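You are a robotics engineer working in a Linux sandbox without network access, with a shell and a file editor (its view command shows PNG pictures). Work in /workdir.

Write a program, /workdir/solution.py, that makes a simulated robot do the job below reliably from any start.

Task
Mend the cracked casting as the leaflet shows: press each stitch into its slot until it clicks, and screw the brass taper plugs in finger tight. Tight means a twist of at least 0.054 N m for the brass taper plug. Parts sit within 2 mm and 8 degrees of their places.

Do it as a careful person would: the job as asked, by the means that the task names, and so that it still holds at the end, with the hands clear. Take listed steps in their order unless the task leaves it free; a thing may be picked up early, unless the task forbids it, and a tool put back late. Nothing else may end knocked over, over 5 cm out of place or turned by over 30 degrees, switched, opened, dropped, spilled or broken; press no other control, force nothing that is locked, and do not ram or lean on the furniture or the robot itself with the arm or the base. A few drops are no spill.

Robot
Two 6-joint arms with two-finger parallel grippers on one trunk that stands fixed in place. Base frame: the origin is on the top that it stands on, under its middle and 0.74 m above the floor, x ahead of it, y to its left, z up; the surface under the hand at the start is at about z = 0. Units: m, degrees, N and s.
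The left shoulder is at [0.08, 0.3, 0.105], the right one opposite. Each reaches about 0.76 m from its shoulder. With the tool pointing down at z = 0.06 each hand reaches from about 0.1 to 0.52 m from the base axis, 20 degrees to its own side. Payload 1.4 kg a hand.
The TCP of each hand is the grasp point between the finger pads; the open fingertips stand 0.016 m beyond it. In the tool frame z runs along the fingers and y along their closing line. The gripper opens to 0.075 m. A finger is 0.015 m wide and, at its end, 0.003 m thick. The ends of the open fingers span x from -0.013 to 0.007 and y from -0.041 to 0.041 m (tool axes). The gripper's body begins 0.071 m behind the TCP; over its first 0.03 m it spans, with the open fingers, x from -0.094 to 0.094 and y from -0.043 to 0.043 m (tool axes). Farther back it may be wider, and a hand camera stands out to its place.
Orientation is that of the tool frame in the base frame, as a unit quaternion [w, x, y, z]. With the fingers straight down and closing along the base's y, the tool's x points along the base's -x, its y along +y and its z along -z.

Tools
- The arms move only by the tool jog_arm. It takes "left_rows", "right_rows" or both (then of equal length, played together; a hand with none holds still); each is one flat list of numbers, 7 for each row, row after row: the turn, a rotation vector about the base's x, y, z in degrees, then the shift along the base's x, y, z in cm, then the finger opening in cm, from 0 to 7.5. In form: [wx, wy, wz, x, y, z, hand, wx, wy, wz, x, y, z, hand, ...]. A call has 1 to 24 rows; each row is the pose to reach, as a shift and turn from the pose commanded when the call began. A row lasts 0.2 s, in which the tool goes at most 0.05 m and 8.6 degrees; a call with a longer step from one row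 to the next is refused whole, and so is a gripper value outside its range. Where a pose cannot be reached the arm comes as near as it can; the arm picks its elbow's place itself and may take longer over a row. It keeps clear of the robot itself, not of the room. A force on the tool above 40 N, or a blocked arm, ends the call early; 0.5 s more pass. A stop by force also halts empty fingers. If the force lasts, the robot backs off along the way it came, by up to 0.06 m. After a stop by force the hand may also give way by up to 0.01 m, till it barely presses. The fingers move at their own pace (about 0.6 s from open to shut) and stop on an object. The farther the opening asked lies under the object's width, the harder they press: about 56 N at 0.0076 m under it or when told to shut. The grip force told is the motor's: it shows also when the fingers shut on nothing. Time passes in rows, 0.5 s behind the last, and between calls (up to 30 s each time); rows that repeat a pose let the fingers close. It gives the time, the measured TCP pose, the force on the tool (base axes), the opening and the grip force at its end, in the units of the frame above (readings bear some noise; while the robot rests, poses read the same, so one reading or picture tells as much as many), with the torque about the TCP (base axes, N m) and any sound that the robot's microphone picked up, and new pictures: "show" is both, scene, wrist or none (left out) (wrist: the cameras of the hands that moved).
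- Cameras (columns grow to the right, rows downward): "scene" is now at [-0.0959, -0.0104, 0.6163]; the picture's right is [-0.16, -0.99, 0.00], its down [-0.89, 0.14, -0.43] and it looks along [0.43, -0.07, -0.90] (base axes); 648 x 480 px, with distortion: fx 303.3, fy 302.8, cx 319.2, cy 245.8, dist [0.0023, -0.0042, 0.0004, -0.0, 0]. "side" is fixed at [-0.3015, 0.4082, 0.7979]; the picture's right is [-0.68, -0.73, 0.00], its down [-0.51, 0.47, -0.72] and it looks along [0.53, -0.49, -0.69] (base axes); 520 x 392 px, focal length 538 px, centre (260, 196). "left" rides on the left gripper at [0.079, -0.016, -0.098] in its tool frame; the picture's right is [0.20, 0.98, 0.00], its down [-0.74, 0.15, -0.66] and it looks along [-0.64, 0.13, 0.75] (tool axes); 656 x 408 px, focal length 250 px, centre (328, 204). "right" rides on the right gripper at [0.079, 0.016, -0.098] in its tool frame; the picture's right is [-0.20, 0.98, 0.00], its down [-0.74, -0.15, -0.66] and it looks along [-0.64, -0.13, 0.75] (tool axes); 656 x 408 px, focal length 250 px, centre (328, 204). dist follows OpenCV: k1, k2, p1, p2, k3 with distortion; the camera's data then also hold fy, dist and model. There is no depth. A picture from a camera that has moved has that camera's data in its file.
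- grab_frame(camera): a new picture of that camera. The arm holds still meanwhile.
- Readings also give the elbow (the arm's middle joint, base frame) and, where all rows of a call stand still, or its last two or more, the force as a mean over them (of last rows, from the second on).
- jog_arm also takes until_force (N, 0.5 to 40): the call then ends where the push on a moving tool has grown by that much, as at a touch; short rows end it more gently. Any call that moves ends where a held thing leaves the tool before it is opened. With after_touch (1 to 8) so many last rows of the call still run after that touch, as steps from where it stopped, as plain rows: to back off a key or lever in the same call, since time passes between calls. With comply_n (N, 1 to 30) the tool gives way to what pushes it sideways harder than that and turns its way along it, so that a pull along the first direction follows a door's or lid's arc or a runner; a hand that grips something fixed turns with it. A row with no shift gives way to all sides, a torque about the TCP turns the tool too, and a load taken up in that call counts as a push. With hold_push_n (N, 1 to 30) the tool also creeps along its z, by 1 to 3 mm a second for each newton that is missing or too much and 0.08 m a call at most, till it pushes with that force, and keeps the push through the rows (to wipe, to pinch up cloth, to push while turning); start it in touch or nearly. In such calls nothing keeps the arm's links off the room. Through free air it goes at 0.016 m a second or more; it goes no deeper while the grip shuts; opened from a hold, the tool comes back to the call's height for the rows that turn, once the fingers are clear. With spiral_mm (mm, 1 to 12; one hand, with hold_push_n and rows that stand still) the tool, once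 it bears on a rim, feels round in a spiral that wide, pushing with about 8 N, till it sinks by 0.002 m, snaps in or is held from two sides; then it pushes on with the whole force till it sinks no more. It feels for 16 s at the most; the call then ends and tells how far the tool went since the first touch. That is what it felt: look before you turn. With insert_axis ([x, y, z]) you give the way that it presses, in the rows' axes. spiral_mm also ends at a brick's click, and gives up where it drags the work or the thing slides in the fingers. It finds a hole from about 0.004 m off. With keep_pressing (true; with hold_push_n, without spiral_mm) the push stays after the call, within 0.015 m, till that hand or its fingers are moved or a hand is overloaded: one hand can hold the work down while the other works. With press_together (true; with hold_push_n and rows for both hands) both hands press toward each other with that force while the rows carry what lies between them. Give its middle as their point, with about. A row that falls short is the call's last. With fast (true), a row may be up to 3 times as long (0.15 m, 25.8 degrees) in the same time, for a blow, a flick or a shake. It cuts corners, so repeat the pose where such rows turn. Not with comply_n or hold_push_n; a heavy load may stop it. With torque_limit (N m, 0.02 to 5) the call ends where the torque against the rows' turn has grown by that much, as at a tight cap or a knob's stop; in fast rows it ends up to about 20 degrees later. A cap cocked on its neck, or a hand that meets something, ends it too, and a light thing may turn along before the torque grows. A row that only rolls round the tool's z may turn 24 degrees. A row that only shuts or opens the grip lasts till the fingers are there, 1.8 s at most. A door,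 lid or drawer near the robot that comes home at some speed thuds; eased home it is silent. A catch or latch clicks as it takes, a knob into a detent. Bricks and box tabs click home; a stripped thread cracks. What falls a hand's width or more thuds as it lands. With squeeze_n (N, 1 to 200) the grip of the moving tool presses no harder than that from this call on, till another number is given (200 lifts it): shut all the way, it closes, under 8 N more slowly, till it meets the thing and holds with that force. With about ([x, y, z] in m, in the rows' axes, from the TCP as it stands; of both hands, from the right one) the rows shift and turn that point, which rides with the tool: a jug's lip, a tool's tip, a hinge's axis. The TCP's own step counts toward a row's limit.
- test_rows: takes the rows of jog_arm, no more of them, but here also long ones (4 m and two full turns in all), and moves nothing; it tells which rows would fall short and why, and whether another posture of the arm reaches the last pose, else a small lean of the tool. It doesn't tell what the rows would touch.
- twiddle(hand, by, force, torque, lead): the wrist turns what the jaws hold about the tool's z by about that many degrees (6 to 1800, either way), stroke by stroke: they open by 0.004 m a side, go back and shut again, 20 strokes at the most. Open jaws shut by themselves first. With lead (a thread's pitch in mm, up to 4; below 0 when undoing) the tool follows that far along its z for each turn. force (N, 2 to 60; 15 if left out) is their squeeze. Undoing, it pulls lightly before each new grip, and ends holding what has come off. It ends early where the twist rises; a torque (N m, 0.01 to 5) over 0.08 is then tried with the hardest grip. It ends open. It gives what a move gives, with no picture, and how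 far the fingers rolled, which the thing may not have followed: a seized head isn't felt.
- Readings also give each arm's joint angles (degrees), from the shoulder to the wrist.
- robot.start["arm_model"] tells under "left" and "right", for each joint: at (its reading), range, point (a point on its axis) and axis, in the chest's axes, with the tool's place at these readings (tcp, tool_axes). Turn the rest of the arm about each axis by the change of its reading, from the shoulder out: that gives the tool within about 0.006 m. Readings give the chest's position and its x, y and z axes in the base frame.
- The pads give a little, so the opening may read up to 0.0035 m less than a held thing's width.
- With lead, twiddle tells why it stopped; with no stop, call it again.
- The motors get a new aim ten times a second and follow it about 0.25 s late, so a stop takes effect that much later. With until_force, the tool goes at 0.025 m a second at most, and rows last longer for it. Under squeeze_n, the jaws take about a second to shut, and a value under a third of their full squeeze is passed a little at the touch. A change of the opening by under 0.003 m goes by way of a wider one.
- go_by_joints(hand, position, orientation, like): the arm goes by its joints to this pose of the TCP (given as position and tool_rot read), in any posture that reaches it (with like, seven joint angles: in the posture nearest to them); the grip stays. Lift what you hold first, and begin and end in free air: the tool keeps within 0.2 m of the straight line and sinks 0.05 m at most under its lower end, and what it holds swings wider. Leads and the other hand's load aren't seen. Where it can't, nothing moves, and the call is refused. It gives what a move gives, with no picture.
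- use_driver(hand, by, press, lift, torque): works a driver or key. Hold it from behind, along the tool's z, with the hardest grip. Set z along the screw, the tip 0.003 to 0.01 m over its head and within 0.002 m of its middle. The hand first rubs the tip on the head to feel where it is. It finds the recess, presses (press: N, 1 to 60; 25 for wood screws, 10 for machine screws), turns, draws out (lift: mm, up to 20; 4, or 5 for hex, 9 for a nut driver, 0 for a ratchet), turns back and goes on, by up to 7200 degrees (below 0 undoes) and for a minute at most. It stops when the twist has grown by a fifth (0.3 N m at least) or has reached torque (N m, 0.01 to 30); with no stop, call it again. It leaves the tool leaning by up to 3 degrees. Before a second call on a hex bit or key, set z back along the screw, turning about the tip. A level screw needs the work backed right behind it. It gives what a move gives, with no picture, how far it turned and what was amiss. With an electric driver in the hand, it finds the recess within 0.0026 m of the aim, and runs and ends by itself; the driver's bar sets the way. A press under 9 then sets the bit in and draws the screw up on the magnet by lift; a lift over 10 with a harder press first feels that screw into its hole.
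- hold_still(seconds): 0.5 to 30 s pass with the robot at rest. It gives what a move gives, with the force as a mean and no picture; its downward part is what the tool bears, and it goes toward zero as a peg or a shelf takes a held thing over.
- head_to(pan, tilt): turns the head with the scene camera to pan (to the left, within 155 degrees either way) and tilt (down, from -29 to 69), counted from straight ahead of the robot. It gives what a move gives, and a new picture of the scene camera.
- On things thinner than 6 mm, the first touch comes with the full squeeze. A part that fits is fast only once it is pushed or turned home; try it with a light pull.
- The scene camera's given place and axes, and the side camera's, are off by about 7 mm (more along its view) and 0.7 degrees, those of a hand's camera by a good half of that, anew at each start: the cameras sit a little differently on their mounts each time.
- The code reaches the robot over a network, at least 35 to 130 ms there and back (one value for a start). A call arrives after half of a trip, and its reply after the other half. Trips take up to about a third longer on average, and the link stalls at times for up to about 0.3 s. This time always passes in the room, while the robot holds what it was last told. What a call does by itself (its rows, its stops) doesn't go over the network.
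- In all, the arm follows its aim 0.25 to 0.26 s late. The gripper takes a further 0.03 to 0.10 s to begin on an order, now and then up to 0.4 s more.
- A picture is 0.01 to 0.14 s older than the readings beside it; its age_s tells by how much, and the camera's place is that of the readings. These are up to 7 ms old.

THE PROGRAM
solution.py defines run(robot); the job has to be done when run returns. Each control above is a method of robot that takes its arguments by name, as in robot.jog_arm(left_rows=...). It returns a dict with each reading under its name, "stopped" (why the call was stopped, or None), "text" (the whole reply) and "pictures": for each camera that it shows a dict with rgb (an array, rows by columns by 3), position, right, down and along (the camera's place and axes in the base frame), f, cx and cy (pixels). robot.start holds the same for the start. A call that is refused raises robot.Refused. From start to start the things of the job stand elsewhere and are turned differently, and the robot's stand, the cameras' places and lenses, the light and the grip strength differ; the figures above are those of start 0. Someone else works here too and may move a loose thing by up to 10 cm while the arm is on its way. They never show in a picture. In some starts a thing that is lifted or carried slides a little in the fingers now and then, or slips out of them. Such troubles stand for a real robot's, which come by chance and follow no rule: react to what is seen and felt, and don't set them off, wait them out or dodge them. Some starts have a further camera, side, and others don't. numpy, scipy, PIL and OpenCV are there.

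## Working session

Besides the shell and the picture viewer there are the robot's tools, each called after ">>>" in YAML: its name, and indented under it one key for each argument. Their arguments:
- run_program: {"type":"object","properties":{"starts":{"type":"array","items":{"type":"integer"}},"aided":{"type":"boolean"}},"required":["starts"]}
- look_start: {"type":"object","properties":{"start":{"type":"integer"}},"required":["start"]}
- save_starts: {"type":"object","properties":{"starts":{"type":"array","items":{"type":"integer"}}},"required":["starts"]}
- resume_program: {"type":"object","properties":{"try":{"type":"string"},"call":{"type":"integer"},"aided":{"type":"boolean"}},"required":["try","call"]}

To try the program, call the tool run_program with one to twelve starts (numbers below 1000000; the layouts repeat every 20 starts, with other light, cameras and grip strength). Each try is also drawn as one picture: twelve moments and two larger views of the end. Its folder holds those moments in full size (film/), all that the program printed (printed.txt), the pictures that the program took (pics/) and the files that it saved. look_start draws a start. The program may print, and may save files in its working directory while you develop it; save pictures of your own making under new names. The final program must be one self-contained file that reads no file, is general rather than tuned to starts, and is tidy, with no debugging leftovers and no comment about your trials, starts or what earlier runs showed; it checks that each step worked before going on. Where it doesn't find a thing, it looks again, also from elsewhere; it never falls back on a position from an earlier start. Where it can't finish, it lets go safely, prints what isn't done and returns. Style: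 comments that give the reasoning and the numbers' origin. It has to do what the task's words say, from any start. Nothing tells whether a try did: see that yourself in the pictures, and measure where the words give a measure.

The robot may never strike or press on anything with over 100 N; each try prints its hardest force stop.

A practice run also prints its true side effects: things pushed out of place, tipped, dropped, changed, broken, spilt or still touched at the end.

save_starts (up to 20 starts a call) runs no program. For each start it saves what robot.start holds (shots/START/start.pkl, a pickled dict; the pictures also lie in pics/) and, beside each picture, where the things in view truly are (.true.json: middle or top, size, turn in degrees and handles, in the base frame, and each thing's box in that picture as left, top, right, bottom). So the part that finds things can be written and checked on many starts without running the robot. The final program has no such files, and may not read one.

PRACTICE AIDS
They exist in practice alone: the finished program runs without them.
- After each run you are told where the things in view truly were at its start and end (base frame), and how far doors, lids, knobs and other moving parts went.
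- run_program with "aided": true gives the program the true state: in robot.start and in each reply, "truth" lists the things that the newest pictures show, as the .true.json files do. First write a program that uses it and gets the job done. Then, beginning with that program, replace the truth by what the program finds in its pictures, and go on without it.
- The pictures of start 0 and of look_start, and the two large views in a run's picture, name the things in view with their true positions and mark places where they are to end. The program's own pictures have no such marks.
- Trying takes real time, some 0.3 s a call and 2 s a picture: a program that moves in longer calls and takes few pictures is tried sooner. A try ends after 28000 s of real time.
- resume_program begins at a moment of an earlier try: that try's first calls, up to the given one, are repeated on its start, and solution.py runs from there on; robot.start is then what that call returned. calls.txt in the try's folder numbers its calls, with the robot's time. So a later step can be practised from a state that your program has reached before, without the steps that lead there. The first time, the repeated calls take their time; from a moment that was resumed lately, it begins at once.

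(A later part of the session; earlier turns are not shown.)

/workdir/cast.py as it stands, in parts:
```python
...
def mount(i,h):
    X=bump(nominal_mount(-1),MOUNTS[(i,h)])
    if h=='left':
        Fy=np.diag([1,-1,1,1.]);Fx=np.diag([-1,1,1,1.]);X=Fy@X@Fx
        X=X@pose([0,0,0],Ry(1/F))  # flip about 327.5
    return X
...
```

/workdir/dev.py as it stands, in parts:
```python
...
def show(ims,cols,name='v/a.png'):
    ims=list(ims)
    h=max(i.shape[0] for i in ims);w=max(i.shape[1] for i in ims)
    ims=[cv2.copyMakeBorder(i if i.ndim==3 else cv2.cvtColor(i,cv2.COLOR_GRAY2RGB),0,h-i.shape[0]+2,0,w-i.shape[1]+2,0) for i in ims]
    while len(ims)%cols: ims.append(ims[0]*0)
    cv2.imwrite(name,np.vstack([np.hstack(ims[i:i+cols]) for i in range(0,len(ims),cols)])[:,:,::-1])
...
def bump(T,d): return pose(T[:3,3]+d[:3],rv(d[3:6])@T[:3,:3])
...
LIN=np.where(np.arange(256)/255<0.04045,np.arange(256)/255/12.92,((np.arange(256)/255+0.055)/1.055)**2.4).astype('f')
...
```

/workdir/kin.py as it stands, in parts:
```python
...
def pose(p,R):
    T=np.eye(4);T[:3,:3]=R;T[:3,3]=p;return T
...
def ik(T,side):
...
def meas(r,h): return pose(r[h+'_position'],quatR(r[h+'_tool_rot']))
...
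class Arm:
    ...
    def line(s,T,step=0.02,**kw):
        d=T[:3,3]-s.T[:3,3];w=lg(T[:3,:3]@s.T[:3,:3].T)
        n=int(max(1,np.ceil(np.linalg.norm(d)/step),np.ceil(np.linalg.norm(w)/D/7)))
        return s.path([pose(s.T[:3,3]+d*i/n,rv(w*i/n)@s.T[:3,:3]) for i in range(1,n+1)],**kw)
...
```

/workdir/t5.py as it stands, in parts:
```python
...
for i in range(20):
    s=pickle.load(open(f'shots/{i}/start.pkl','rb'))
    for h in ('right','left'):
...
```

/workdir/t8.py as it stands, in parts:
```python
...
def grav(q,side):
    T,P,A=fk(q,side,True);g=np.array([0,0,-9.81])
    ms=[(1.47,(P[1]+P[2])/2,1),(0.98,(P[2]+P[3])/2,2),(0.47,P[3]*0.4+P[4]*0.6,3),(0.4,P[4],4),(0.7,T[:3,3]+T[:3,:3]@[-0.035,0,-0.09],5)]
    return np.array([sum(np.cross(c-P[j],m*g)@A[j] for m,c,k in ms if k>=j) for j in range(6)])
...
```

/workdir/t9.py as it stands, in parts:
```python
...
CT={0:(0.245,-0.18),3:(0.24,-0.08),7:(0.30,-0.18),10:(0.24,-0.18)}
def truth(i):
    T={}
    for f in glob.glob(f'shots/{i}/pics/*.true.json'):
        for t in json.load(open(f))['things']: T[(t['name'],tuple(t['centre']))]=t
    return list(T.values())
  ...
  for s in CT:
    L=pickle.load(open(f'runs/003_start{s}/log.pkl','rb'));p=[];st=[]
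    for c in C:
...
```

View /workdir/v/a.png

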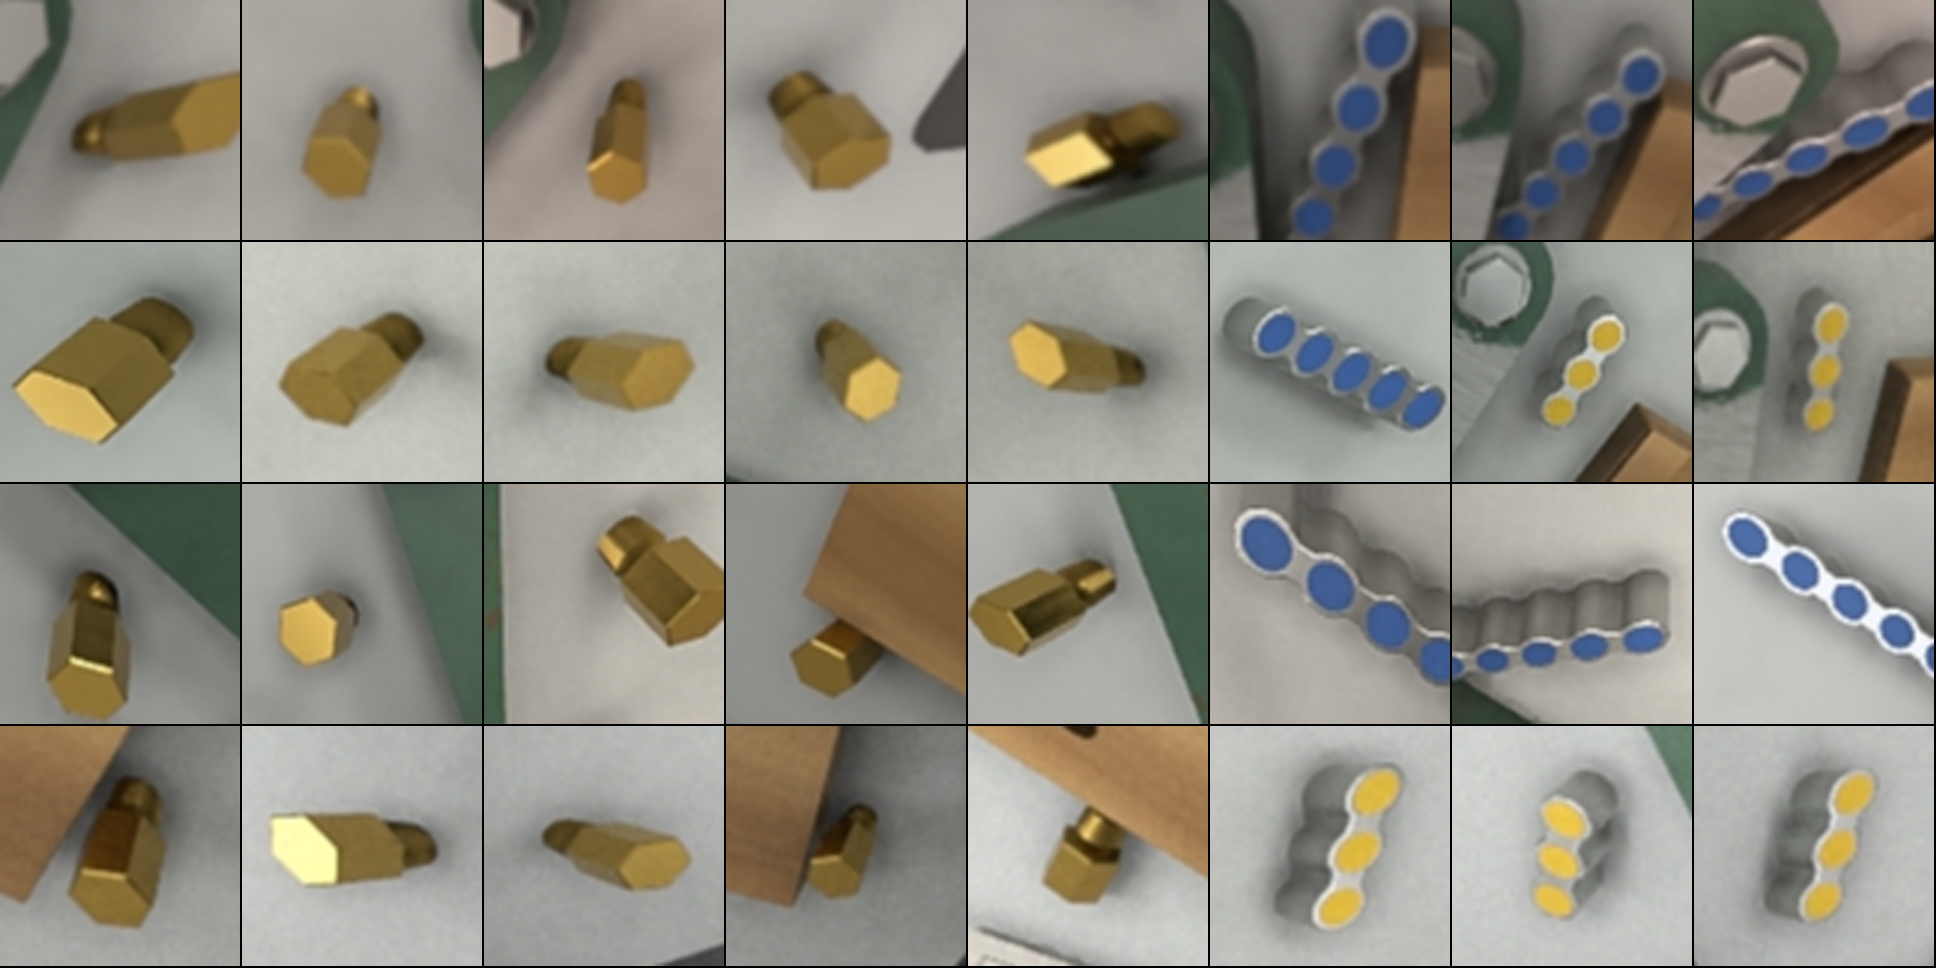

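```bash
cd /workdir; cat > t10.py <<'EOF'
from t8 import *
def plot(x,y,c,title,w=310,h=230):
    im=np.full((h,w,3),255,np.uint8);x0,x1=x.min(),x.max();ym=np.median(y)
    for k in range(-3,4): cv2.line(im,(0,int(h/2-k*h/8)),(w,int(h/2-k*h/8)),(220,220,220))
    for a,b,cc in zip(x,y,c): cv2.circle(im,(int(10+(a-x0)/(x1-x0+1e-9)*(w-20)),int(h/2-(b-ym)*h/4)),3,(255,0,0) if cc>0 else (0,0,255),-1)
    cv2.putText(im,f'{title} {ym:.1f} x[{x0:.2f},{x1:.2f}]',(2,12),0,0.4,(0,0,0));return im
ims=[]
for s,ct in ((0,(.2465,-.1814,.0254)),(3,(.2392,-.078,.0167)),(3,(.24,-.08,.024)),(7,(.3015,-.18,.0235))):
    h='right';sd=-1;cs=[c for c in C if c['s']==s and c['h']==h];X=bump(mount(s,h),np.r_[-0.0007,0.0003,-0.002,0,0,0])
    Q=np.array([ik(meas(c['r'],h),sd) for c in cs]);G=np.array([grav(q,sd) for q in Q]);dr=np.diff(Q,axis=0,prepend=Q[:1])
    E=np.array([ik(pose(ct,np.eye(3))@c['T']@np.linalg.inv(X),sd) for c in cs])-Q
    for j in range(6): ims.append(plot(G[:,j] if j in(1,2,3,4) else Q[:,j],E[:,j],dr[:,j],f's{s} j{j+1}'))
show(ims,6)
L=pickle.load(open('runs/003_start3/log.pkl','rb'));F_=[l for l in L if l['tag'] in('fric',)]
qc=np.array([ik(l['cmd'],-1) for l in F_]);qm=np.array([ik(meas(l['r'],'right'),-1) for l in F_])
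ims=[plot(np.clip(qc[1:,j]-qm[:-1,j],-2,2),(qm-qc)[1:,j],np.ones(60),f'j{j+1}') for j in range(6)]
L=pickle.load(open('runs/003_start7/log.pkl','rb'));F_=[l for l in L if l['tag'] in('fric',)]
qc=np.array([ik(l['cmd'],-1) for l in F_]);qm=np.array([ik(meas(l['r'],'right'),-1) for l in F_])
ims+=[plot(np.clip(qc[1:,j]-qm[:-1,j],-2,2),(qm-qc)[1:,j],np.ones(60),f'j{j+1}') for j in range(6)]
a=cv2.imread('v/a.png');show(ims,6,'v/b.png');cv2.imwrite('v/a.png',np.vstack([a,cv2.imread('v/b.png')]))
EOF
python3 t10.py
```

```text
(no output)
```

View /workdir/v/a.png

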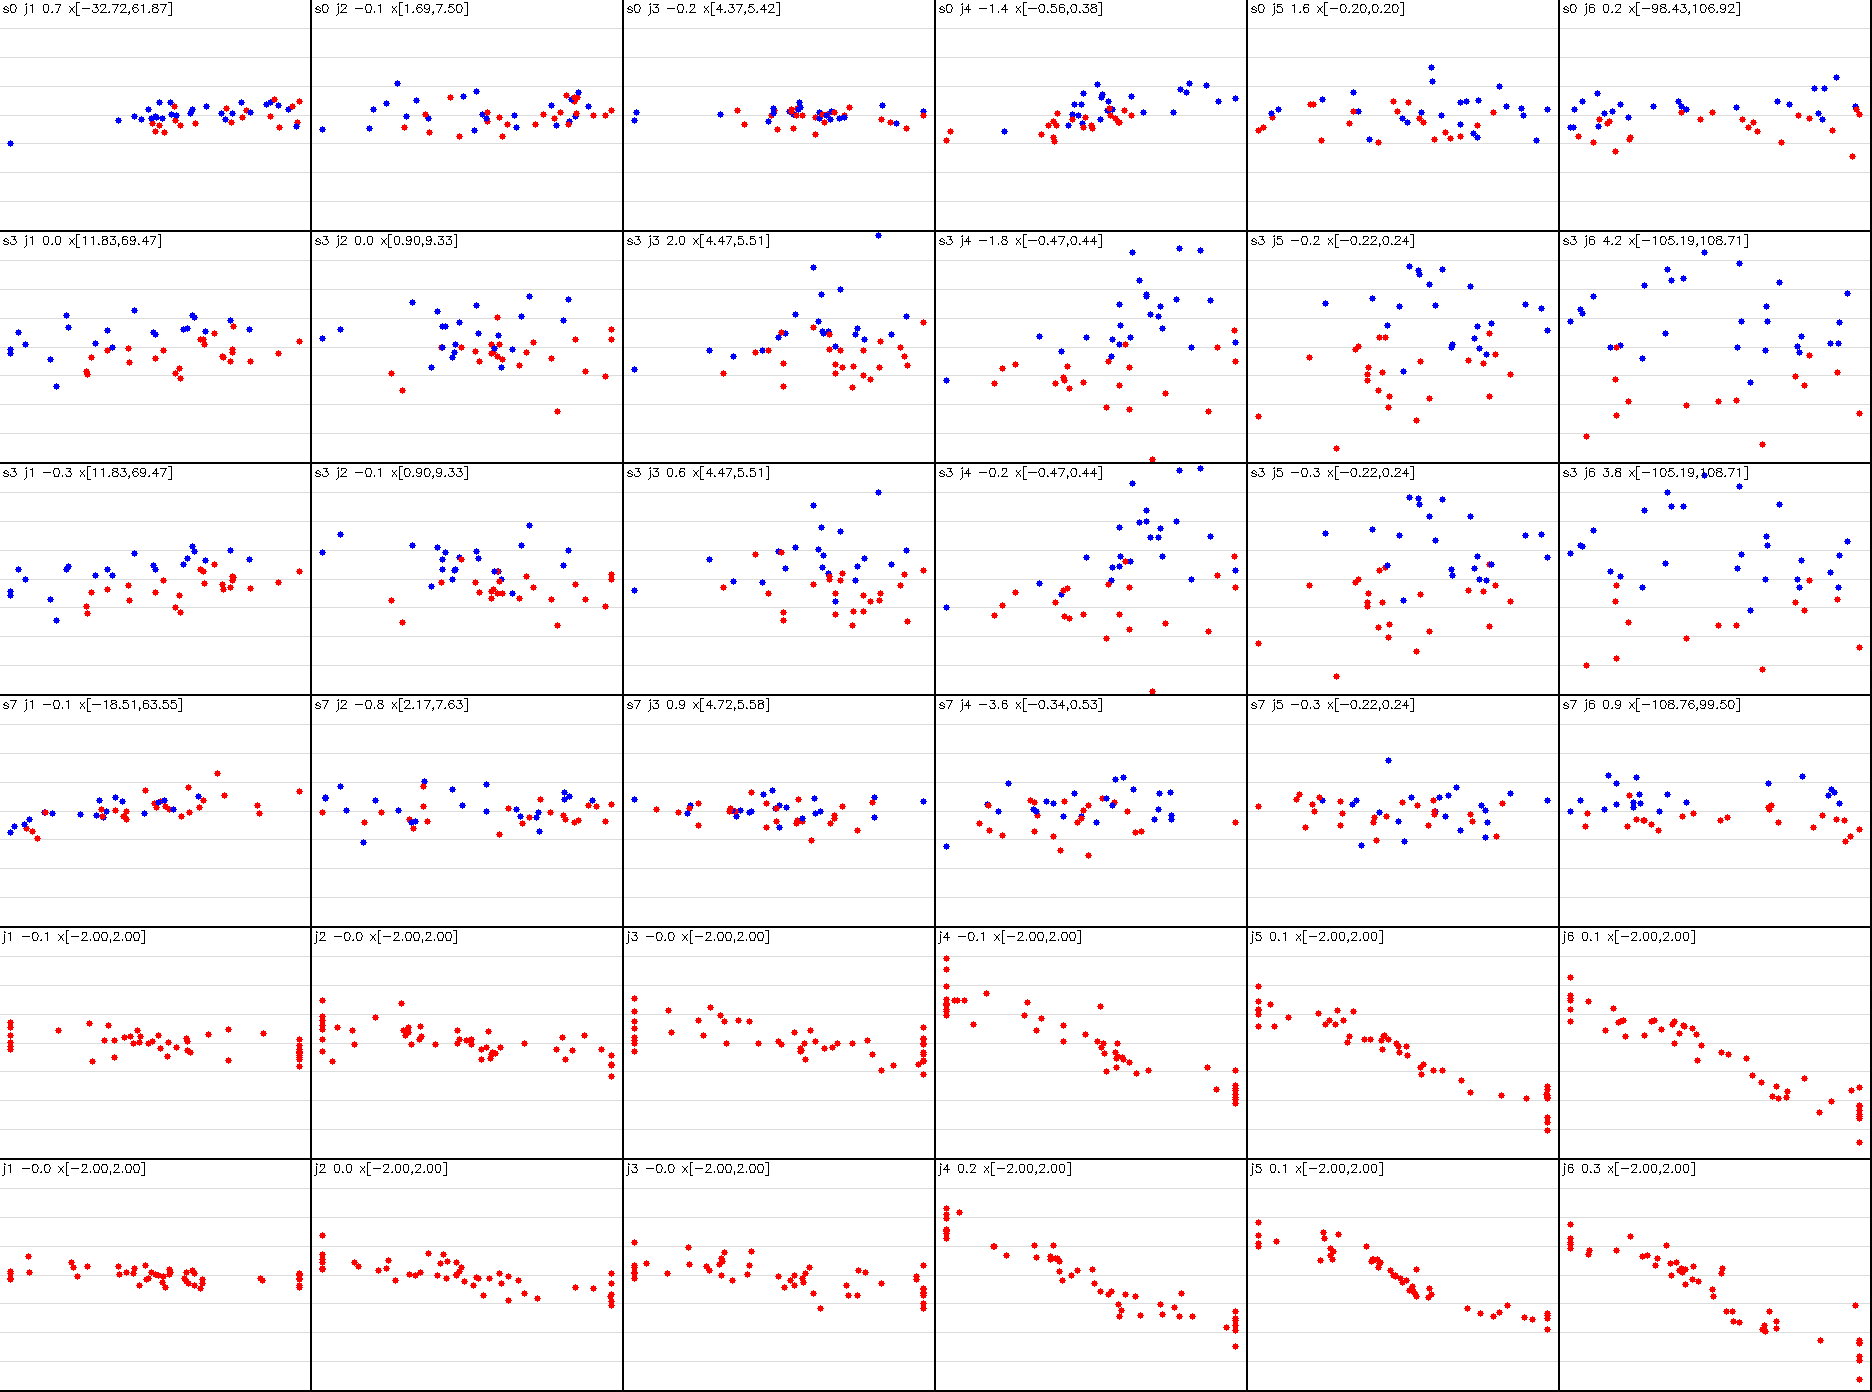

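```bash
cd /workdir; python3 -c "
from t8 import *
for s,h in keys: print(s,h,np.round(np.percentile([c['cam']['age_s'] for c in C if c['s']==s and c['h']==h],[0,50,100]),3))
L=pickle.load(open('runs/003_start3/log.pkl','rb'))
for l in L:
    if l['tag']=='gap' and l['h']=='right': print(l['r']['right_position'],l['r']['right_joint angles'],l['r']['time_s'])
"
```

```text
0 left [0.016 0.033 0.042]
0 right [0.016 0.032 0.049]
3 left [0.094 0.106 0.123]
3 right [0.096 0.11  0.128]
7 left [0.019 0.038 0.05 ]
7 right [0.025 0.041 0.057]
10 left [0.024 0.04  0.055]
10 right [0.022 0.04  0.055]
[0.25, -0.1206, 0.11] [40.2, 6.7, 0.0, 100.9, 72.5, 90.3, 20.5] 72.2
[0.2499, -0.1207, 0.1099] [40.2, 6.7, 0.0, 101.0, 72.5, 90.3, 20.5] 73.3
[0.2498, -0.1207, 0.1098] [40.2, 6.7, 0.0, 101.0, 72.4, 90.3, 20.4] 74.5
[0.2496, -0.1208, 0.1096] [40.2, 6.6, 0.0, 101.1, 72.4, 90.3, 20.4] 75.6
[0.2499, -0.1212, 0.1096] [40.0, 6.7, 0.0, 101.1, 72.4, 90.3, 20.4] 76.6
[0.2496, -0.1208, 0.1095] [40.2, 6.7, 0.0, 101.0, 72.4, 90.3, 20.4] 77.7
[0.2494, -0.1208, 0.1095] [40.2, 6.6, 0.0, 101.1, 72.4, 90.3, 20.4] 78.7
```

```bash
cd /workdir; cat > t11.py <<'EOF'
from dev import *
def feat(rgb):
    lin=cv2.GaussianBlur(LIN[rgb],(0,0),0.6);s=lin[::4,::4].reshape(-1,3);y=s.mean(1)
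    k=(y>np.percentile(y,55))&(np.ptp(s,axis=1)<0.35*y);w=np.median(s[k],0)
    c=np.sqrt(lin/w);return c
ims=[]
def plot(cs):
    im=np.full((300,480,3),255,np.uint8)
    c=np.concatenate([c.reshape(-1,3) for c in cs]).astype('f');hsv=cv2.cvtColor(c[None],cv2.COLOR_RGB2HSV)[0]
    k=(hsv[:,1]>0.2)&(hsv[:,2]>0.2);h=(hsv[k,0]+20)%360;s=hsv[k,1]
    x=np.where(h<90,h*4,360+(h-90)*120/180)
    H,_,_=np.histogram2d(s,x,[150,240],[[0,1],[0,480]]);v=np.clip(255-np.log1p(H)*40,0,255).astype('u1')
    im=cv2.cvtColor(cv2.resize(v[::-1],(480,300),interpolation=0),cv2.COLOR_GRAY2RGB)
    for hh in range(-20,70,10): cv2.line(im,((hh+20)*4,0),((hh+20)*4,300),(255,150,150));cv2.putText(im,str(hh),((hh+20)*4,295),0,0.35,(255,0,0))
    for hh in range(90,250,30): cv2.putText(im,str(hh),(int(360+(hh-70)*2/3),285+hh%60//3),0,0.3,(255,0,0))
    for ss in range(1,10): cv2.line(im,(0,300-ss*30),(8,300-ss*30),(255,0,0))
    return im
for s in (0,3,7,10):
    L=pickle.load(open(f'runs/003_start{s}/log.pkl','rb'))
    for h in('right','left'): ims.append(plot([feat(l['r']['pictures'][h]['rgb'])[:200] for l in L if l['tag']=='cal' and l['h']==h][:20]))
for k in range(4): ims.append(plot([feat(pickle.load(open(f'shots/{i}/start.pkl','rb'))['pictures']['scene']['rgb'])[170:330,150:500] for i in range(k*5,k*5+5)]))
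show(ims,4)
EOF
python3 t11.py
```

```text
(no output)
```

View /workdir/v/a.png

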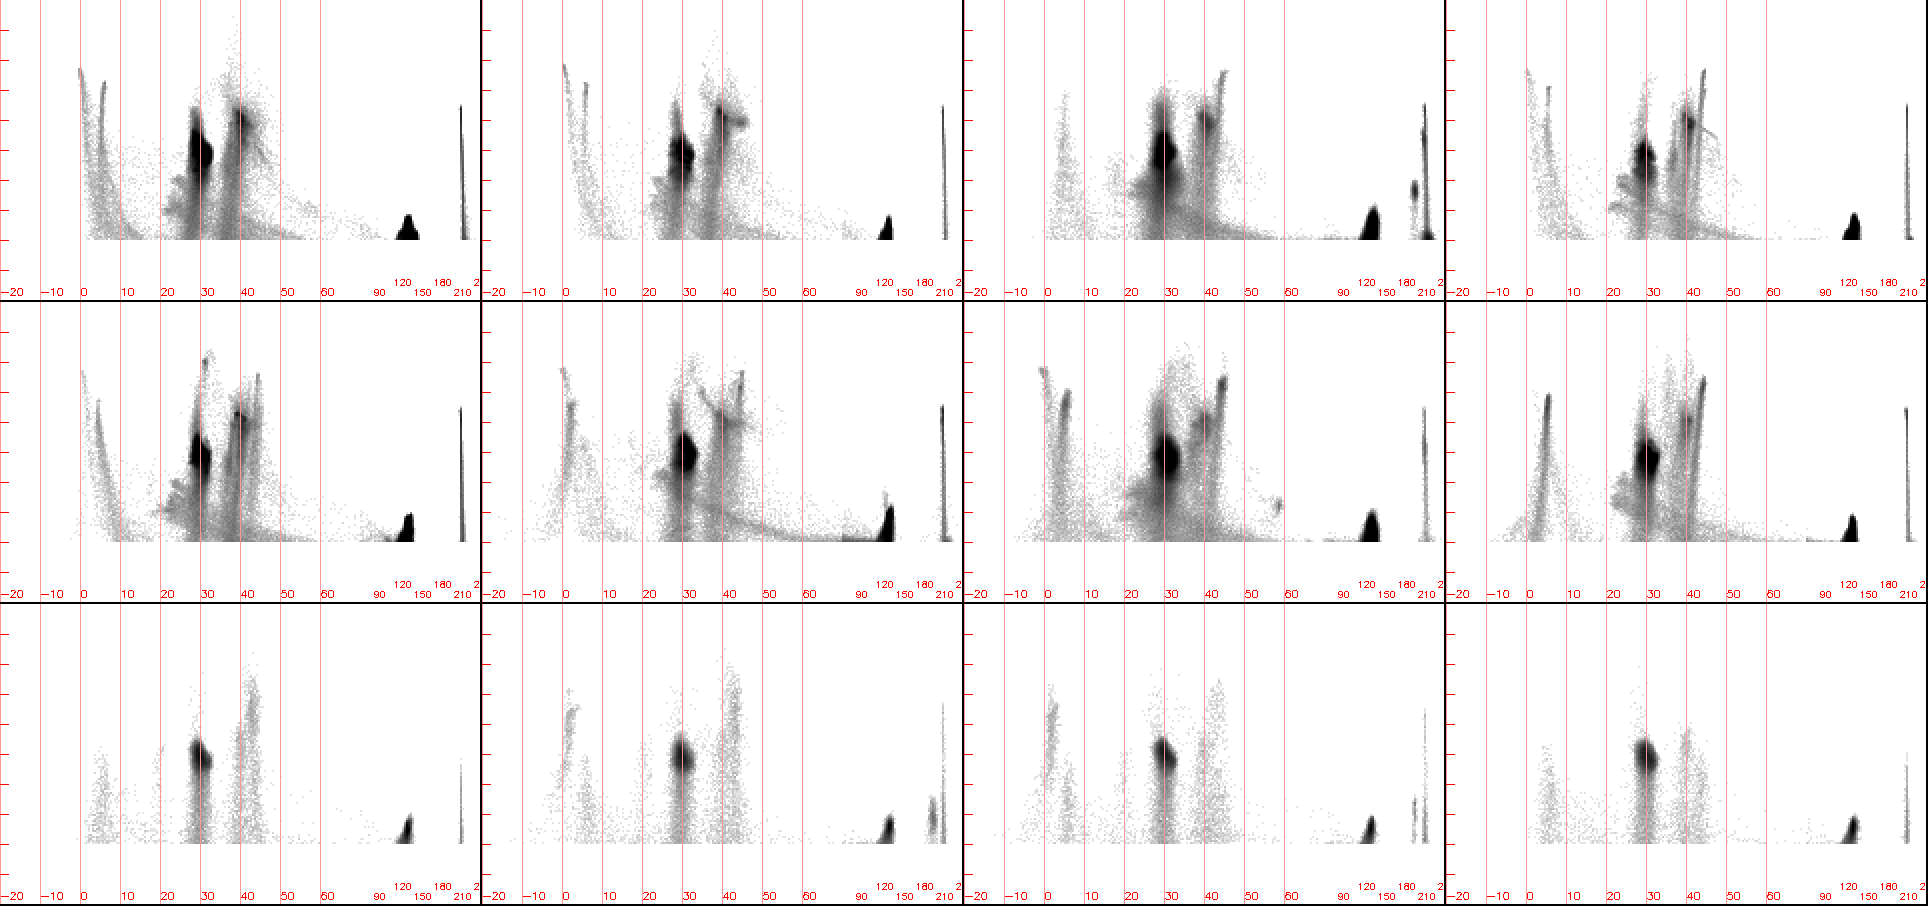

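```bash
cd /workdir; mkdir -p src; cat > src/a_base.py <<'EOF'
import cv2
import numpy as np
from scipy.optimize import least_squares
from scipy.spatial.transform import Rotation

MM, DEG = 0.001, np.pi / 180
X_AXIS, Y_AXIS, Z_AXIS = np.eye(3)
norm, inv = np.linalg.norm, np.linalg.inv


# ---------------------------------------------------------------- rigid poses

def rot(vector):
    return cv2.Rodrigues(np.asarray(vector, float))[0]


def rot_x(angle):
    return rot(X_AXIS * angle)


def rot_y(angle):
    return rot(Y_AXIS * angle)


def rot_z(angle):
    return rot(Z_AXIS * angle)


def rotvec(matrix):
    return Rotation.from_matrix(matrix).as_rotvec()


def pose(position=(0, 0, 0), rotation=np.eye(3)):
    matrix = np.eye(4)
    matrix[:3, :3], matrix[:3, 3] = rotation, position
    return matrix


def carry(frame, points):
    """Points given in a frame, as the frame's parent sees them."""
    return np.asarray(points) @ frame[:3, :3].T + frame[:3, 3]


def shifted(frame, shift):
    return pose(frame[:3, 3] + shift, frame[:3, :3])


def raised(frame, height):
    return shifted(frame, Z_AXIS * height)


def nudged(frame, step):
    """Shifted along the parent's axes and turned about its own."""
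    return pose(frame[:3, 3] + step[:3], frame[:3, :3] @ rot(step[3:6]))


def difference(target, frame):
    """The shift and the turn, both in the parent's axes, from frame to target."""
    return target[:3, 3] - frame[:3, 3], rotvec(target[:3, :3] @ frame[:3, :3].T)


def heading(direction):
    return np.arctan2(direction[1], direction[0])


def angle_between(a, b):
    return np.arccos(np.clip(a @ b / norm(a) / norm(b), -1, 1))


def spread(shift_mm, turn_deg):
    """Six standard deviations of a pose; each half is one number or three."""
    return np.r_[np.ones(3) * shift_mm * MM, np.ones(3) * turn_deg * DEG]


def grid(*axes):
    return np.stack(np.meshgrid(*axes, indexing="ij"), -1).reshape(-1, len(axes)).astype(float)


def circle(radius, height, corners=16, start=0.0):
    angle = start + np.arange(corners) * 2 * np.pi / corners
    return np.c_[radius * np.cos(angle), radius * np.sin(angle), np.full(corners, height)]


EOF
cat > src/c_vision.py <<'EOF'
# ---------------------------------------------------------------- pictures

_LEVEL = np.arange(256) / 255
LINEAR = np.where(_LEVEL < 0.04045, _LEVEL / 12.92, ((_LEVEL + 0.055) / 1.055) ** 2.4).astype("f")

# Hue range (degrees) and the saturation at which a pixel counts by half, after white balance.
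PAINTS = {"gold": (34.5, 60, 0.3), "red": (-8, 13, 0.3), "blue": (208, 230, 0.28),
          "wood": (22, 34.5, 0.28), "green": (100, 170, 0.13), "teal": (188, 207, 0.22)}


def ramp(value, middle, width):
    return np.clip((value - middle) / width + 0.5, 0, 1)


def sample(image, pixels):
    pixels = np.asarray(pixels, "f")
    return cv2.remap(image, pixels[..., 0], pixels[..., 1], cv2.INTER_LINEAR,
                     borderMode=cv2.BORDER_REPLICATE)


def camera_pose(picture):
    axes = np.array([picture["right"], picture["down"], picture["along"]]).T
    return pose(picture["position"], Rotation.from_matrix(axes).as_matrix())


class View:
    """A picture in linear light with the table as white, and its camera's pose."""

    def __init__(self, picture, camera, hidden=None):
        rgb = picture["rgb"]
        self.camera = camera
        self.focal = np.array([picture["f"], picture.get("fy", picture["f"])])
        self.centre = np.array([picture["cx"], picture["cy"]])
        self.size = np.array(rgb.shape[1::-1])
        if picture.get("dist") is not None:
            lens = np.c_[np.r_[np.diag(self.focal), [[0, 0]]], np.r_[self.centre, 1]]
            rgb = cv2.undistort(rgb, lens, np.asarray(picture["dist"], float))
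        self.hidden = np.zeros(rgb.shape[:2], "f") if hidden is None else hidden.astype("f")
        self.light = LINEAR[rgb] / self.white(LINEAR[rgb])
        smooth = np.sqrt(cv2.GaussianBlur(self.light, (0, 0), 0.5))
        self.hue, self.saturation, self.value = cv2.split(cv2.cvtColor(smooth, cv2.COLOR_RGB2HSV))
        self.masks = {}

    def white(self, light):
        """The usual colour of what is bright and nearly grey on the near part of the table."""
        pixels = grid(range(0, self.size[0], 4), range(0, self.size[1], 4)).astype(int)
        colours = light[pixels[:, 1], pixels[:, 0]]
        level, spot = colours.mean(1), self.on_plane(pixels, 0)
        grey = (np.ptp(colours, axis=1) < 0.45 * level) & (level > 0.6 * np.percentile(level, 75))
        table = grey & (np.abs(spot[:, 0] - 0.22) < 0.2) & (np.abs(spot[:, 1]) < 0.65)
        return np.median(colours[table if table.sum() > 150 else grey], 0)

    def paint(self, name):
        """From 0 to 1 for each pixel: how surely it has this colour."""
        if name not in self.masks:
            if name == "dark":
                around = cv2.morphologyEx(self.value, cv2.MORPH_CLOSE, np.ones((41, 41)))
                mask = 1 - ramp(self.value / (around + 0.01), 0.65, 0.3)
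            else:
                low, high, least = PAINTS[name]
                hue = (self.hue + 20) % 360 - 20
                mask = ramp(hue, low, 3) * (1 - ramp(hue, high, 3))
                # Brass that mirrors wood takes on its hue, but is more saturated than wood.
                mirrored = ramp(self.saturation, 0.64, 0.06)
                if name == "gold":
                    mask = np.maximum(mask, mirrored * (hue > 22) * (hue < high))
                elif name == "wood":
                    mask = mask * (1 - mirrored)
                mask = mask * ramp(self.saturation, least, least) * ramp(self.value, 0.12, 0.08)
            self.masks[name] = (mask * (1 - self.hidden)).astype("f")
        return self.masks[name]

    def depth(self, points):
        return (points - self.camera[:3, 3]) @ self.camera[:3, 2]

    def project(self, points):
        local = (np.asarray(points) - self.camera[:3, 3]) @ self.camera[:3, :3]
        return local[..., :2] / np.maximum(local[..., 2:], 0.005) * self.focal + self.centre

    def on_plane(self, pixels, height):
        flat = (np.asarray(pixels) - self.centre) / self.focal
        ray = np.concatenate([flat, np.ones_like(flat[..., :1])], -1) @ self.camera[:3, :3].T
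        return self.camera[:3, 3] + ray * (height - self.camera[2, 3]) / np.minimum(ray[..., 2:], -0.01)

    def shows(self, pixels, margin=3):
        inside = ((pixels >= margin) & (pixels <= self.size - 1 - margin)).all(-1)
        return inside & (sample(self.hidden, pixels[None])[0] < 0.1)


# ---------------------------------------------------------------- fitting shapes to pictures

class Outline:
    """Flat round patches of one colour that face along z: discs, or the mouths of bores."""

    def __init__(self, colour, centres, radius, angles):
        self.colour = colour
        self.bodies = [circle(radius, 0) + centre for centre in centres]
        self.normals = np.array([rot_z(a * DEG)[0] for ring in angles for a in ring])
        self.points = np.repeat(centres, [len(ring) for ring in angles], 0) + radius * self.normals

    def faces(self, view, frame):
        return angle_between(view.camera[:3, 3] - frame[:3, 3], frame[:3, 2]) < 78 * DEG

    def contour(self, view, frame):
        """Points on the outline, and the outward direction at each in the picture."""
        pixels = view.project(carry(frame, self.points))
        along = view.project(carry(frame, self.points + np.cross(Z_AXIS, self.normals) * 1e-4)) - pixels
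        outward = along[:, ::-1] * [-1, 1]
        return self.points, outward / np.maximum(norm(outward, axis=1), 1e-9)[:, None]


class Solid:
    """Convex bodies of one colour, seen by their common silhouette."""

    def __init__(self, colour, bodies):
        self.colour, self.bodies = colour, bodies

    def faces(self, view, frame):
        return True

    def contour(self, view, frame):
        pixels = [view.project(carry(frame, body)) for body in self.bodies]
        hulls = [cv2.convexHull(p.astype("f"), returnPoints=False)[:, 0] for p in pixels]
        points, outward = [], []
        for body, pixel, hull in zip(self.bodies, pixels, hulls):
            along = np.roll(pixel[hull], -1, 0) - pixel[hull]
            length = np.r_[0, np.cumsum(norm(along, axis=1))]
            at = np.linspace(0, length[-1], int(np.clip(length[-1] / 2.5, 12, 90)), endpoint=False) + 0.01
            side = np.minimum(np.searchsorted(length, at) - 1, len(hull) - 1)
            share = ((at - length[side]) / np.diff(length)[side])[:, None]
            point = body[hull][side] * (1 - share) + np.roll(body[hull], -1, 0)[side] * share
            free, seen = np.ones(len(at), bool), view.project(carry(frame, point))
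            for other, rim in zip(pixels, hulls):
                if other is not pixel:
                    rim = other[rim].astype("f")
                    free &= [cv2.pointPolygonTest(rim, tuple(p), True) < -1.5 for p in seen]
            points.append(point[free])
            outward.append((along[:, ::-1] * [1, -1] / norm(along, axis=1)[:, None].clip(1e-9))[side][free])
        return np.concatenate(points), np.concatenate(outward)


def without(colour, share):
    """A projector that takes most of one colour's direction out of any colour."""
    direction = np.array(colour) / norm(colour)
    return (np.eye(3) - share * np.outer(direction, direction)).astype("f")


# An edge is located in whatever does not vary beside it: brass has facets of any brightness,
# and the discs lie on grey steel of any brightness.
EDGE_FILTER = {"gold": without((1, 0.58, 0.12), 0.8), "wood": without((1, 0.55, 0.26), 0.6),
               "dark": np.eye(3, dtype="f"), "teal": np.eye(3, dtype="f"), "disc": without((1, 1, 1), 0.95)}
EDGE_BIAS = 0.19  # px: the tone curve and sharpening make the bright side of an edge this much wider


def find_edges(view, shape, pixels, outward, reach):
    """How far out each point's edge lies in the picture (px), and where one was found."""
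    steps = np.arange(-reach - 3, reach + 3.01, 0.5)
    line = pixels[:, None] + steps[:, None] * outward[:, None]
    mask = sample(view.paint(shape.colour), line)
    disc = isinstance(shape, Outline) and shape.colour != "dark"
    colour = sample(view.light, line) @ EDGE_FILTER["disc" if disc else shape.colour]
    middle = np.arange(5, len(steps) - 5)
    drop = mask[:, middle - 4] - mask[:, middle + 4]
    slope = norm(colour[:, middle + 2] - colour[:, middle - 2], axis=2)
    merit = np.sqrt(slope) * np.clip(drop, 0, 0.6) * (1 - 0.35 * np.abs(steps[middle]) / reach)
    rows, best = np.arange(len(pixels)), np.argmax(merit[:, 1:-1], 1) + 1
    best = np.clip(best + np.argmax([slope[rows, best + k] for k in (-1, 0, 1)], 0) - 1, 1, len(middle) - 2)
    before, peak, after = (slope[rows, best + k] for k in (-1, 0, 1))
    offset = steps[middle][best] + 0.25 * np.clip((before - after) / np.minimum(before - 2 * peak + after, -1e-6), -2, 2)
    if shape.colour == "dark":
        offset += EDGE_BIAS
    return offset, (drop[rows, best] > 0.35) & view.shows(pixels + offset[:, None] * outward)


def fit_pose(view, shape, prior, sigma, reaches=(4, 3, 2, 2), start=None):
    """The pose that lays a shape's contour on the picture's edges, held loosely to a prior.

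    Returns the pose, how many contour points then lie on an edge, and how many are in sight.
    """
    frame, matched, in_sight = prior if start is None else start, 0, 0
    for reach in reaches:
        points, outward = shape.contour(view, frame)
        pixels = view.project(carry(frame, points))
        offset, found = find_edges(view, shape, pixels, outward, reach)
        in_sight, matched = view.shows(pixels).sum(), 0
        if found.sum() < 6:
            break
        points, outward = points[found], outward[found]
        edge = ((pixels[found] * outward).sum(1) + offset[found])
        scale = max(0.35, reach / 4 - 0.15)

        def miss(frame):
            return (view.project(carry(frame, points)) * outward).sum(1) - edge

        for _ in range(3):
            error = miss(frame)
            slope = np.array([miss(nudged(frame, step)) - error for step in np.eye(6) * 1e-5]).T / 1e-5
            # Neighbouring points share their errors, so each counts for about half.
            weight = 0.5 / (scale ** 2 + error ** 2)
            away = np.r_[frame[:3, 3] - prior[:3, 3], rotvec(prior[:3, :3].T @ frame[:3, :3])]
            frame = nudged(frame, -np.linalg.solve(slope.T * weight @ slope + np.diag(sigma ** -2),
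                                                   slope.T @ (weight * error) + away / sigma ** 2))
        matched = (np.abs(miss(frame)) < 0.8).sum()
    return frame, matched, in_sight


def draw(view, shape, frame, corner, size, zoom=1):
    """The shape's silhouette in a window of the picture."""
    image = np.zeros((size[1] * zoom, size[0] * zoom), np.uint8)
    for body in shape.bodies:
        pixels = (view.project(carry(frame, body)) - corner + 0.5) * zoom - 0.5
        cv2.fillConvexPoly(image, cv2.convexHull(np.int32(pixels.clip(-9e3, 9e3) * 16)), 255, cv2.LINE_8, 4)
    return cv2.resize(image, tuple(size), interpolation=cv2.INTER_AREA).astype("f") / 255


def window(image, corner, size, outside):
    """A part of an image that may reach past its border."""
    return cv2.warpAffine(image, np.c_[np.eye(2), -corner], tuple(size), flags=cv2.INTER_NEAREST,
                          borderValue=outside)


EOF
cat > t12.py <<'EOF'
from t9 import C,CT,truth,mount,hand_mask,pickle,show,np
exec(open('src/a_base.py').read()+open('src/c_vision.py').read())
import time
def plug(p):
    af,hl,r1,r0,L=p
    return Solid('gold',[np.r_[circle(af/np.sqrt(3),L,6,np.pi/2),circle(af/np.sqrt(3),L-hl,6,np.pi/2)],np.r_[circle(r1,L-hl),circle(r0,0)]])
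def stitch(n,col,r): return Outline(col,np.array([[(j-(n-1)/2)*0.0105,0,0] for j in range(n)]),r,[range(0,360,30)]*n)
V={}
for s in (0,7,10):
    L=pickle.load(open(f'runs/003_start{s}/log.pkl','rb'))
    V[s]=[View(L[c['li']]['r']['pictures'][c['h']],pose([*CT[s],0.024])@c['T'],c['m']) for c in C if c['s']==s and c['n']>150]
def joint_fit(vs,mk,p0,fr,sig):
    p=np.array(p0,float)
    for it,w in enumerate([7,6,5,4,3,2,2,2]):
        sh=mk(p);A=[];b=[]
        for v in vs:
            pts,out=sh.contour(v,fr);px=v.project(carry(fr,pts));o,f=find_edges(v,sh,px,out,w)
            if f.sum()<10: continue
            J=[((v.project(carry(nudged(fr,e*1e-5),pts))-px)*out).sum(1)/1e-5 for e in np.eye(6)]
            for k in range(len(p)):
                s2=mk(p+1e-5*np.eye(len(p))[k])
                if isinstance(sh,Outline): d=s2.points-pts
                else:
                    from scipy.optimize import nnls
                    B=np.concatenate(sh.bodies);dB=np.concatenate(s2.bodies)-B
                    z=pts[:,2];hd=np.hypot(pts[:,0],pts[:,1])>0.005;rad=np.c_[pts[:,:2],0*z];rn=rad/norm(rad,axis=1)[:,None];t=np.where(hd,(z-(p[4]-p[1]))/p[1],z/(p[4]-p[1]))
                    d=1e-5*[rad/p[0]*hd[:,None],np.outer(np.where(hd,t-1,-t),Z_AXIS),rn*(t*~hd)[:,None],rn*((1-t)*~hd)[:,None],np.outer(np.where(hd,1,t),Z_AXIS)][k]
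                J.append(((v.project(carry(fr,pts+d))-px)*out).sum(1)/1e-5)
            A.append(np.array(J).T[f]);b.append(o[f])
        A=np.concatenate(A);b=np.concatenate(b);wt=1/(max(.3,w/4)**2+b**2)
        sg=np.r_[sig,[0.001 if it>3 else 1e-7]*len(p)]
        x=np.linalg.solve(A.T*wt@A+np.diag(sg**-2.),A.T@(wt*b));fr=nudged(fr,x);p=p+x[6:]
    return fr,p,np.median(np.abs(b)),len(b)
if __name__=='__main__':
  for s in V:
    for t in truth(s):
        c=np.array(t['centre'])
        if t['tilt'] or not('stitch' in t['name'] or 'brass' in t['name']): continue
        vs=[v for v in V[s] if 0.05<v.depth(c)<0.2 and v.shows(v.project(c[None]),15)[0]]
        if len(vs)<4: continue
        if 'brass' in t['name']: fr,p,e,n=joint_fit(vs,plug,[.012,.022,.0045,.004,.036],pose([c[0],c[1],0],rot_z(t['yaw']*DEG)),spread(5,[.01,.01,10]))
        else:
            nn,col={'l':(7,'red'),'m':(5,'blue'),'s':(3,'gold')}[t['name'][0]]
            fr,p,e,n=joint_fit(vs,lambda p:stitch(nn,col,p[0]),[.0038],pose([c[0],c[1],0.017],rot_z((t['yaw']+90)*DEG)),spread(5,[.01,.01,10]))
        print(s,t['name'][:6],len(vs),(fr[:3,3]-[c[0],c[1],0]).round(5)*1000,round(heading(fr[:3,0])/DEG-t['yaw'],1),p*1000,round(e,2),n)
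EOF
time python3 t12.py
```

```text
0 brass  12 [5.09 0.59 0.65] 0.8 [12.0883 19.0734  5.4991  4.3716 34.3157] 0.11 508
0 brass  5 [5.06 0.55 0.44] -0.4 [12.0419 19.2887  5.3066  4.3693 34.411 ] 0.25 230
0 medium 11 [ 4.66  0.69 16.9 ] 89.9 [3.9573] 0.37 625
0 brass  9 [4.87 0.33 0.61] -0.8 [11.9996 18.8595  5.4616  4.339  34.5781] 0.19 399
7 medium 6 [ 1.   6.2 17.1] 90.1 [3.8451] 0.53 287
7 brass  8 [10.03  0.52  0.72] 0.2 [12.0546 19.2396  5.4036  4.3045 34.3876] 0.17 293
10 long s 8 [-0.05  0.53 17.16] -270.1 [3.9488] 0.27 578
10 brass  6 [-0.34  0.54  0.75] 0.4 [12.0716 19.0274  5.5828  4.3274 34.2858] 0.15 249
10 short  4 [-0.06  0.5  17.19] 90.0 [3.7492] 0.13 144
10 short  10 [-0.05  0.49 17.16] 89.6 [3.7903] 0.18 360
real	0m3.949s
user	0m3.044s
sys	0m1.114s
```

```bash
cd /workdir; python3 - <<'EOF'
s=open('src/c_vision.py').read()
i=s.index('def fit_pose');j=s.index('def draw(')
s=s[:i]+'''def fit_pose(view, shapes, prior, sigma, reaches=(4, 3, 2, 2), start=None):
    """The pose that lays the shapes' contours on the picture's edges, held loosely to a prior.

    Returns the pose, how many contour points then lie on an edge, and how many are in sight.
    """
    frame, matched, in_sight = prior if start is None else start, 0, 0
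    for reach in reaches:
        pairs, in_sight, matched = [], 0, 0
        for shape in shapes:
            points, outward = shape.contour(view, frame)
            pixels = view.project(carry(frame, points))
            offset, found = find_edges(view, shape, pixels, outward, reach)
            in_sight += view.shows(pixels).sum()
            pairs.append(np.c_[points, outward, (pixels * outward).sum(1) + offset][found])
        points, outward, edge = np.split(np.concatenate(pairs), [3, 5], axis=1)
        if len(points) < 6:
            break

        def miss(frame):
            return (view.project(carry(frame, points)) * outward).sum(1) - edge[:, 0]

        for _ in range(3):
            error = miss(frame)
            slope = np.array([miss(nudged(frame, step)) - error for step in np.eye(6) * 1e-5]).T / 1e-5
            # Neighbouring points share their errors, so each counts for about half.
            weight = 0.5 / (max(0.35, reach / 4 - 0.15) ** 2 + error ** 2)
            away = np.r_[frame[:3, 3] - prior[:3, 3], rotvec(prior[:3, :3].T @ frame[:3, :3])]
            frame = nudged(frame, -np.linalg.solve(slope.T * weight @ slope + np.diag(sigma ** -2),
                                                   slope.T @ (weight * error) + away / sigma ** 2))
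        matched = (np.abs(miss(frame)) < 0.8).sum()
    return frame, matched, in_sight


'''+s[j:]
s+='''def slide(view, shape, frame, span):
    """Slide a shape up to span px over its colour; returns the best overlap (1 at most) and pose.

    Colour that spills over the silhouette counts against it, and hidden pixels don't count.
    """
    points = carry(frame, np.concatenate(shape.bodies))
    middle, pixels = points.mean(0), view.project(points)
    if not shape.faces(view, frame) or view.depth(points).min() < 0.04 or np.ptp(pixels, axis=0).max() > 700:
        return 0.0, frame
    rim = int(np.clip(shape.rim * view.focal[0] / view.depth(middle), 2, 14))
    corner = np.floor(pixels.min(0)) - rim - 1
    size = (np.ceil(pixels.max(0)) + rim + 2 - corner).astype(int)
    inside = draw(view, shape, frame, corner, size, 3 if size.max() < 120 else 1)
    around = cv2.dilate(inside, cv2.getStructuringElement(cv2.MORPH_ELLIPSE, (2 * rim + 1,) * 2))
    around -= cv2.dilate(inside, np.ones((2, 2))) if rim < 3 else inside
    colour = window(view.paint(shape.colour), corner - span, size + 2 * span, 0)
    visible = 1 - window(view.hidden, corner - span, size + 2 * span, 1)
    overlap = cv2.matchTemplate(colour, inside - around, cv2.TM_CCORR)
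    overlap /= np.maximum(cv2.matchTemplate(visible, inside, cv2.TM_CCORR), 0.6 * inside.sum() + 1e-6)
    _, score, _, at = cv2.minMaxLoc(overlap)
    return score, shifted(frame, view.on_plane(view.project(middle) + at - span, middle[2]) - middle)


def blobs(view, colour, join, least):
    """The pixels of each patch of a colour; patches within join px count as one."""
    mask = (view.paint(colour) > 0.5).astype(np.uint8)
    count, labels = cv2.connectedComponents(cv2.dilate(mask, np.ones((join + 1, join + 1))))
    pixels = np.argwhere(mask)[:, ::-1]
    label = labels[pixels[:, 1], pixels[:, 0]]
    return [pixels[label == k] for k in np.flatnonzero(np.bincount(label, minlength=count) >= least)]


'''
s=s.replace('''        self.colour = colour
        self.bodies = [circle''','''        self.colour, self.rim = colour, 6 * MM
        self.bodies = [circle''').replace("self.colour, self.bodies = colour, bodies","self.colour, self.bodies, self.rim = colour, bodies, rim").replace("def __init__(self, colour, bodies):","def __init__(self, colour, bodies, rim=4 * MM):")
s=s.replace("np.repeat(centres, [len","np.repeat(np.array(centres), [len")
open('src/c_vision.py','w').write(s)
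EOF
cat > src/d_things.py <<'EOF'
# ---------------------------------------------------------------- the things of the job

# Sizes are those of the kit, measured in close pictures. The casting's frame lies in the middle
# of its top, with x across the crack; slots and holes follow each other along it every 21 mm.
CASTING_TOP, CASTING_HALF = 24 * MM, np.array([70, 125]) * MM
PITCH, BORE_RADIUS, DISC_RADIUS = 10.5 * MM, 5.25 * MM, 3.9 * MM
STITCH_HEIGHT, STITCH_RADIUS = 17 * MM, 5 * MM
PLUG_LENGTH, HEAD_LENGTH, HEAD_FLATS = 36 * MM, 20 * MM, 12 * MM
LOBES = {"long": 7, "medium": 5, "short": 3, "plug": 1}
COLOUR = {"long": "red", "medium": "blue", "short": "gold", "plug": "gold"}

# The leaflet's order: the long stitch, both medium, both short, and then the five plugs.
PLACES = [(kind, np.array([x, y, 0]) * MM) for kind, x, y in (
    ("long", 4, 98.5), ("medium", 6, 56.5), ("medium", -6, 14.5), ("short", -5, -27.5), ("short", 8, -69.5),
    ("plug", 8, 77.5), ("plug", 0, 35.5), ("plug", -9, -6.5), ("plug", 2, -48.5), ("plug", 11, -90.5))]


def lobe_centres(kind, height=0.0):
    return grid((np.arange(LOBES[kind]) - (LOBES[kind] - 1) / 2) * PITCH, [0], [height])


def mouths(places):
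    """The rims of empty slots and holes; where lobes join, there is no rim."""
    centres, angles = [], []
    for kind, middle in places:
        for k, centre in enumerate(lobe_centres(kind) + middle):
            centres.append(centre)
            angles.append([60, 90, 120, 240, 270, 300] + [150, 180, 210] * (k == 0)
                          + [-30, 0, 30] * (k == LOBES[kind] - 1))
    return Outline("dark", centres, BORE_RADIUS, angles)


def part_shape(kind, origin=(0, 0, 0), sunk=0.0):
    """What pictures show of a part. Its frame lies in its foot, z up and x along a stitch."""
    if kind != "plug":
        centres = lobe_centres(kind, STITCH_HEIGHT) + origin
        return Outline(COLOUR[kind], centres, DISC_RADIUS, [range(0, 360, 30)] * len(centres))
    # Chamfers take about 0.7 mm off the silhouette at each end.
    corner, neck, foot = HEAD_FLATS / np.sqrt(3), PLUG_LENGTH - HEAD_LENGTH, max(sunk, 0.6 * MM)
    head = np.r_[circle(corner, PLUG_LENGTH - 0.9 * MM, 6), circle(corner, neck, 6)]
    stub = np.r_[circle(5.3 * MM, neck), circle(4.3 * MM + foot / 16, min(foot, neck))]
    return Solid("gold", [head + origin, stub + origin])


EOF
python3 - <<'EOF'
import pickle,numpy as np
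SG,M,_=pickle.load(open('/workdir/fingers.pkl','rb'))
for s,m in zip(SG,M): print((int(s),)+tuple(float(x) for x in (m.ravel()*1000).round(1)),end=',\n')
EOF
```

```text
(-1, 7.1, -4.1, 11.7, 6.9, -8.0, -10.1),
(-1, 7.2, -9.6, -14.9, 7.0, -22.7, -46.5),
(-1, 5.8, -24.6, -49.7, 5.7, -24.7, -65.2),
(-1, -46.0, -2.6, -30.2, -7.3, -0.4, 12.6),
(-1, 7.7, 33.4, -63.4, 6.8, 19.8, -62.8),
(1, 6.6, 6.9, -9.7, 6.7, 3.1, 11.3),
(1, 6.8, 24.2, -52.0, 6.9, 8.8, -15.5),
(1, 6.5, 24.9, -59.7, 6.5, 24.9, -54.6),
(1, -40.7, 24.5, -60.9, 4.3, 24.6, -61.0),
(1, -5.5, -1.2, 15.0, -58.3, 2.1, -43.5),
(-1, -4.2, -0.8, 16.1, 3.0, -0.8, 16.3),
(-1, 6.6, -1.0, 15.9, 7.7, -2.5, 15.2),
(1, 6.7, 2.1, 16.2, 9.8, -0.1, 12.0),
```

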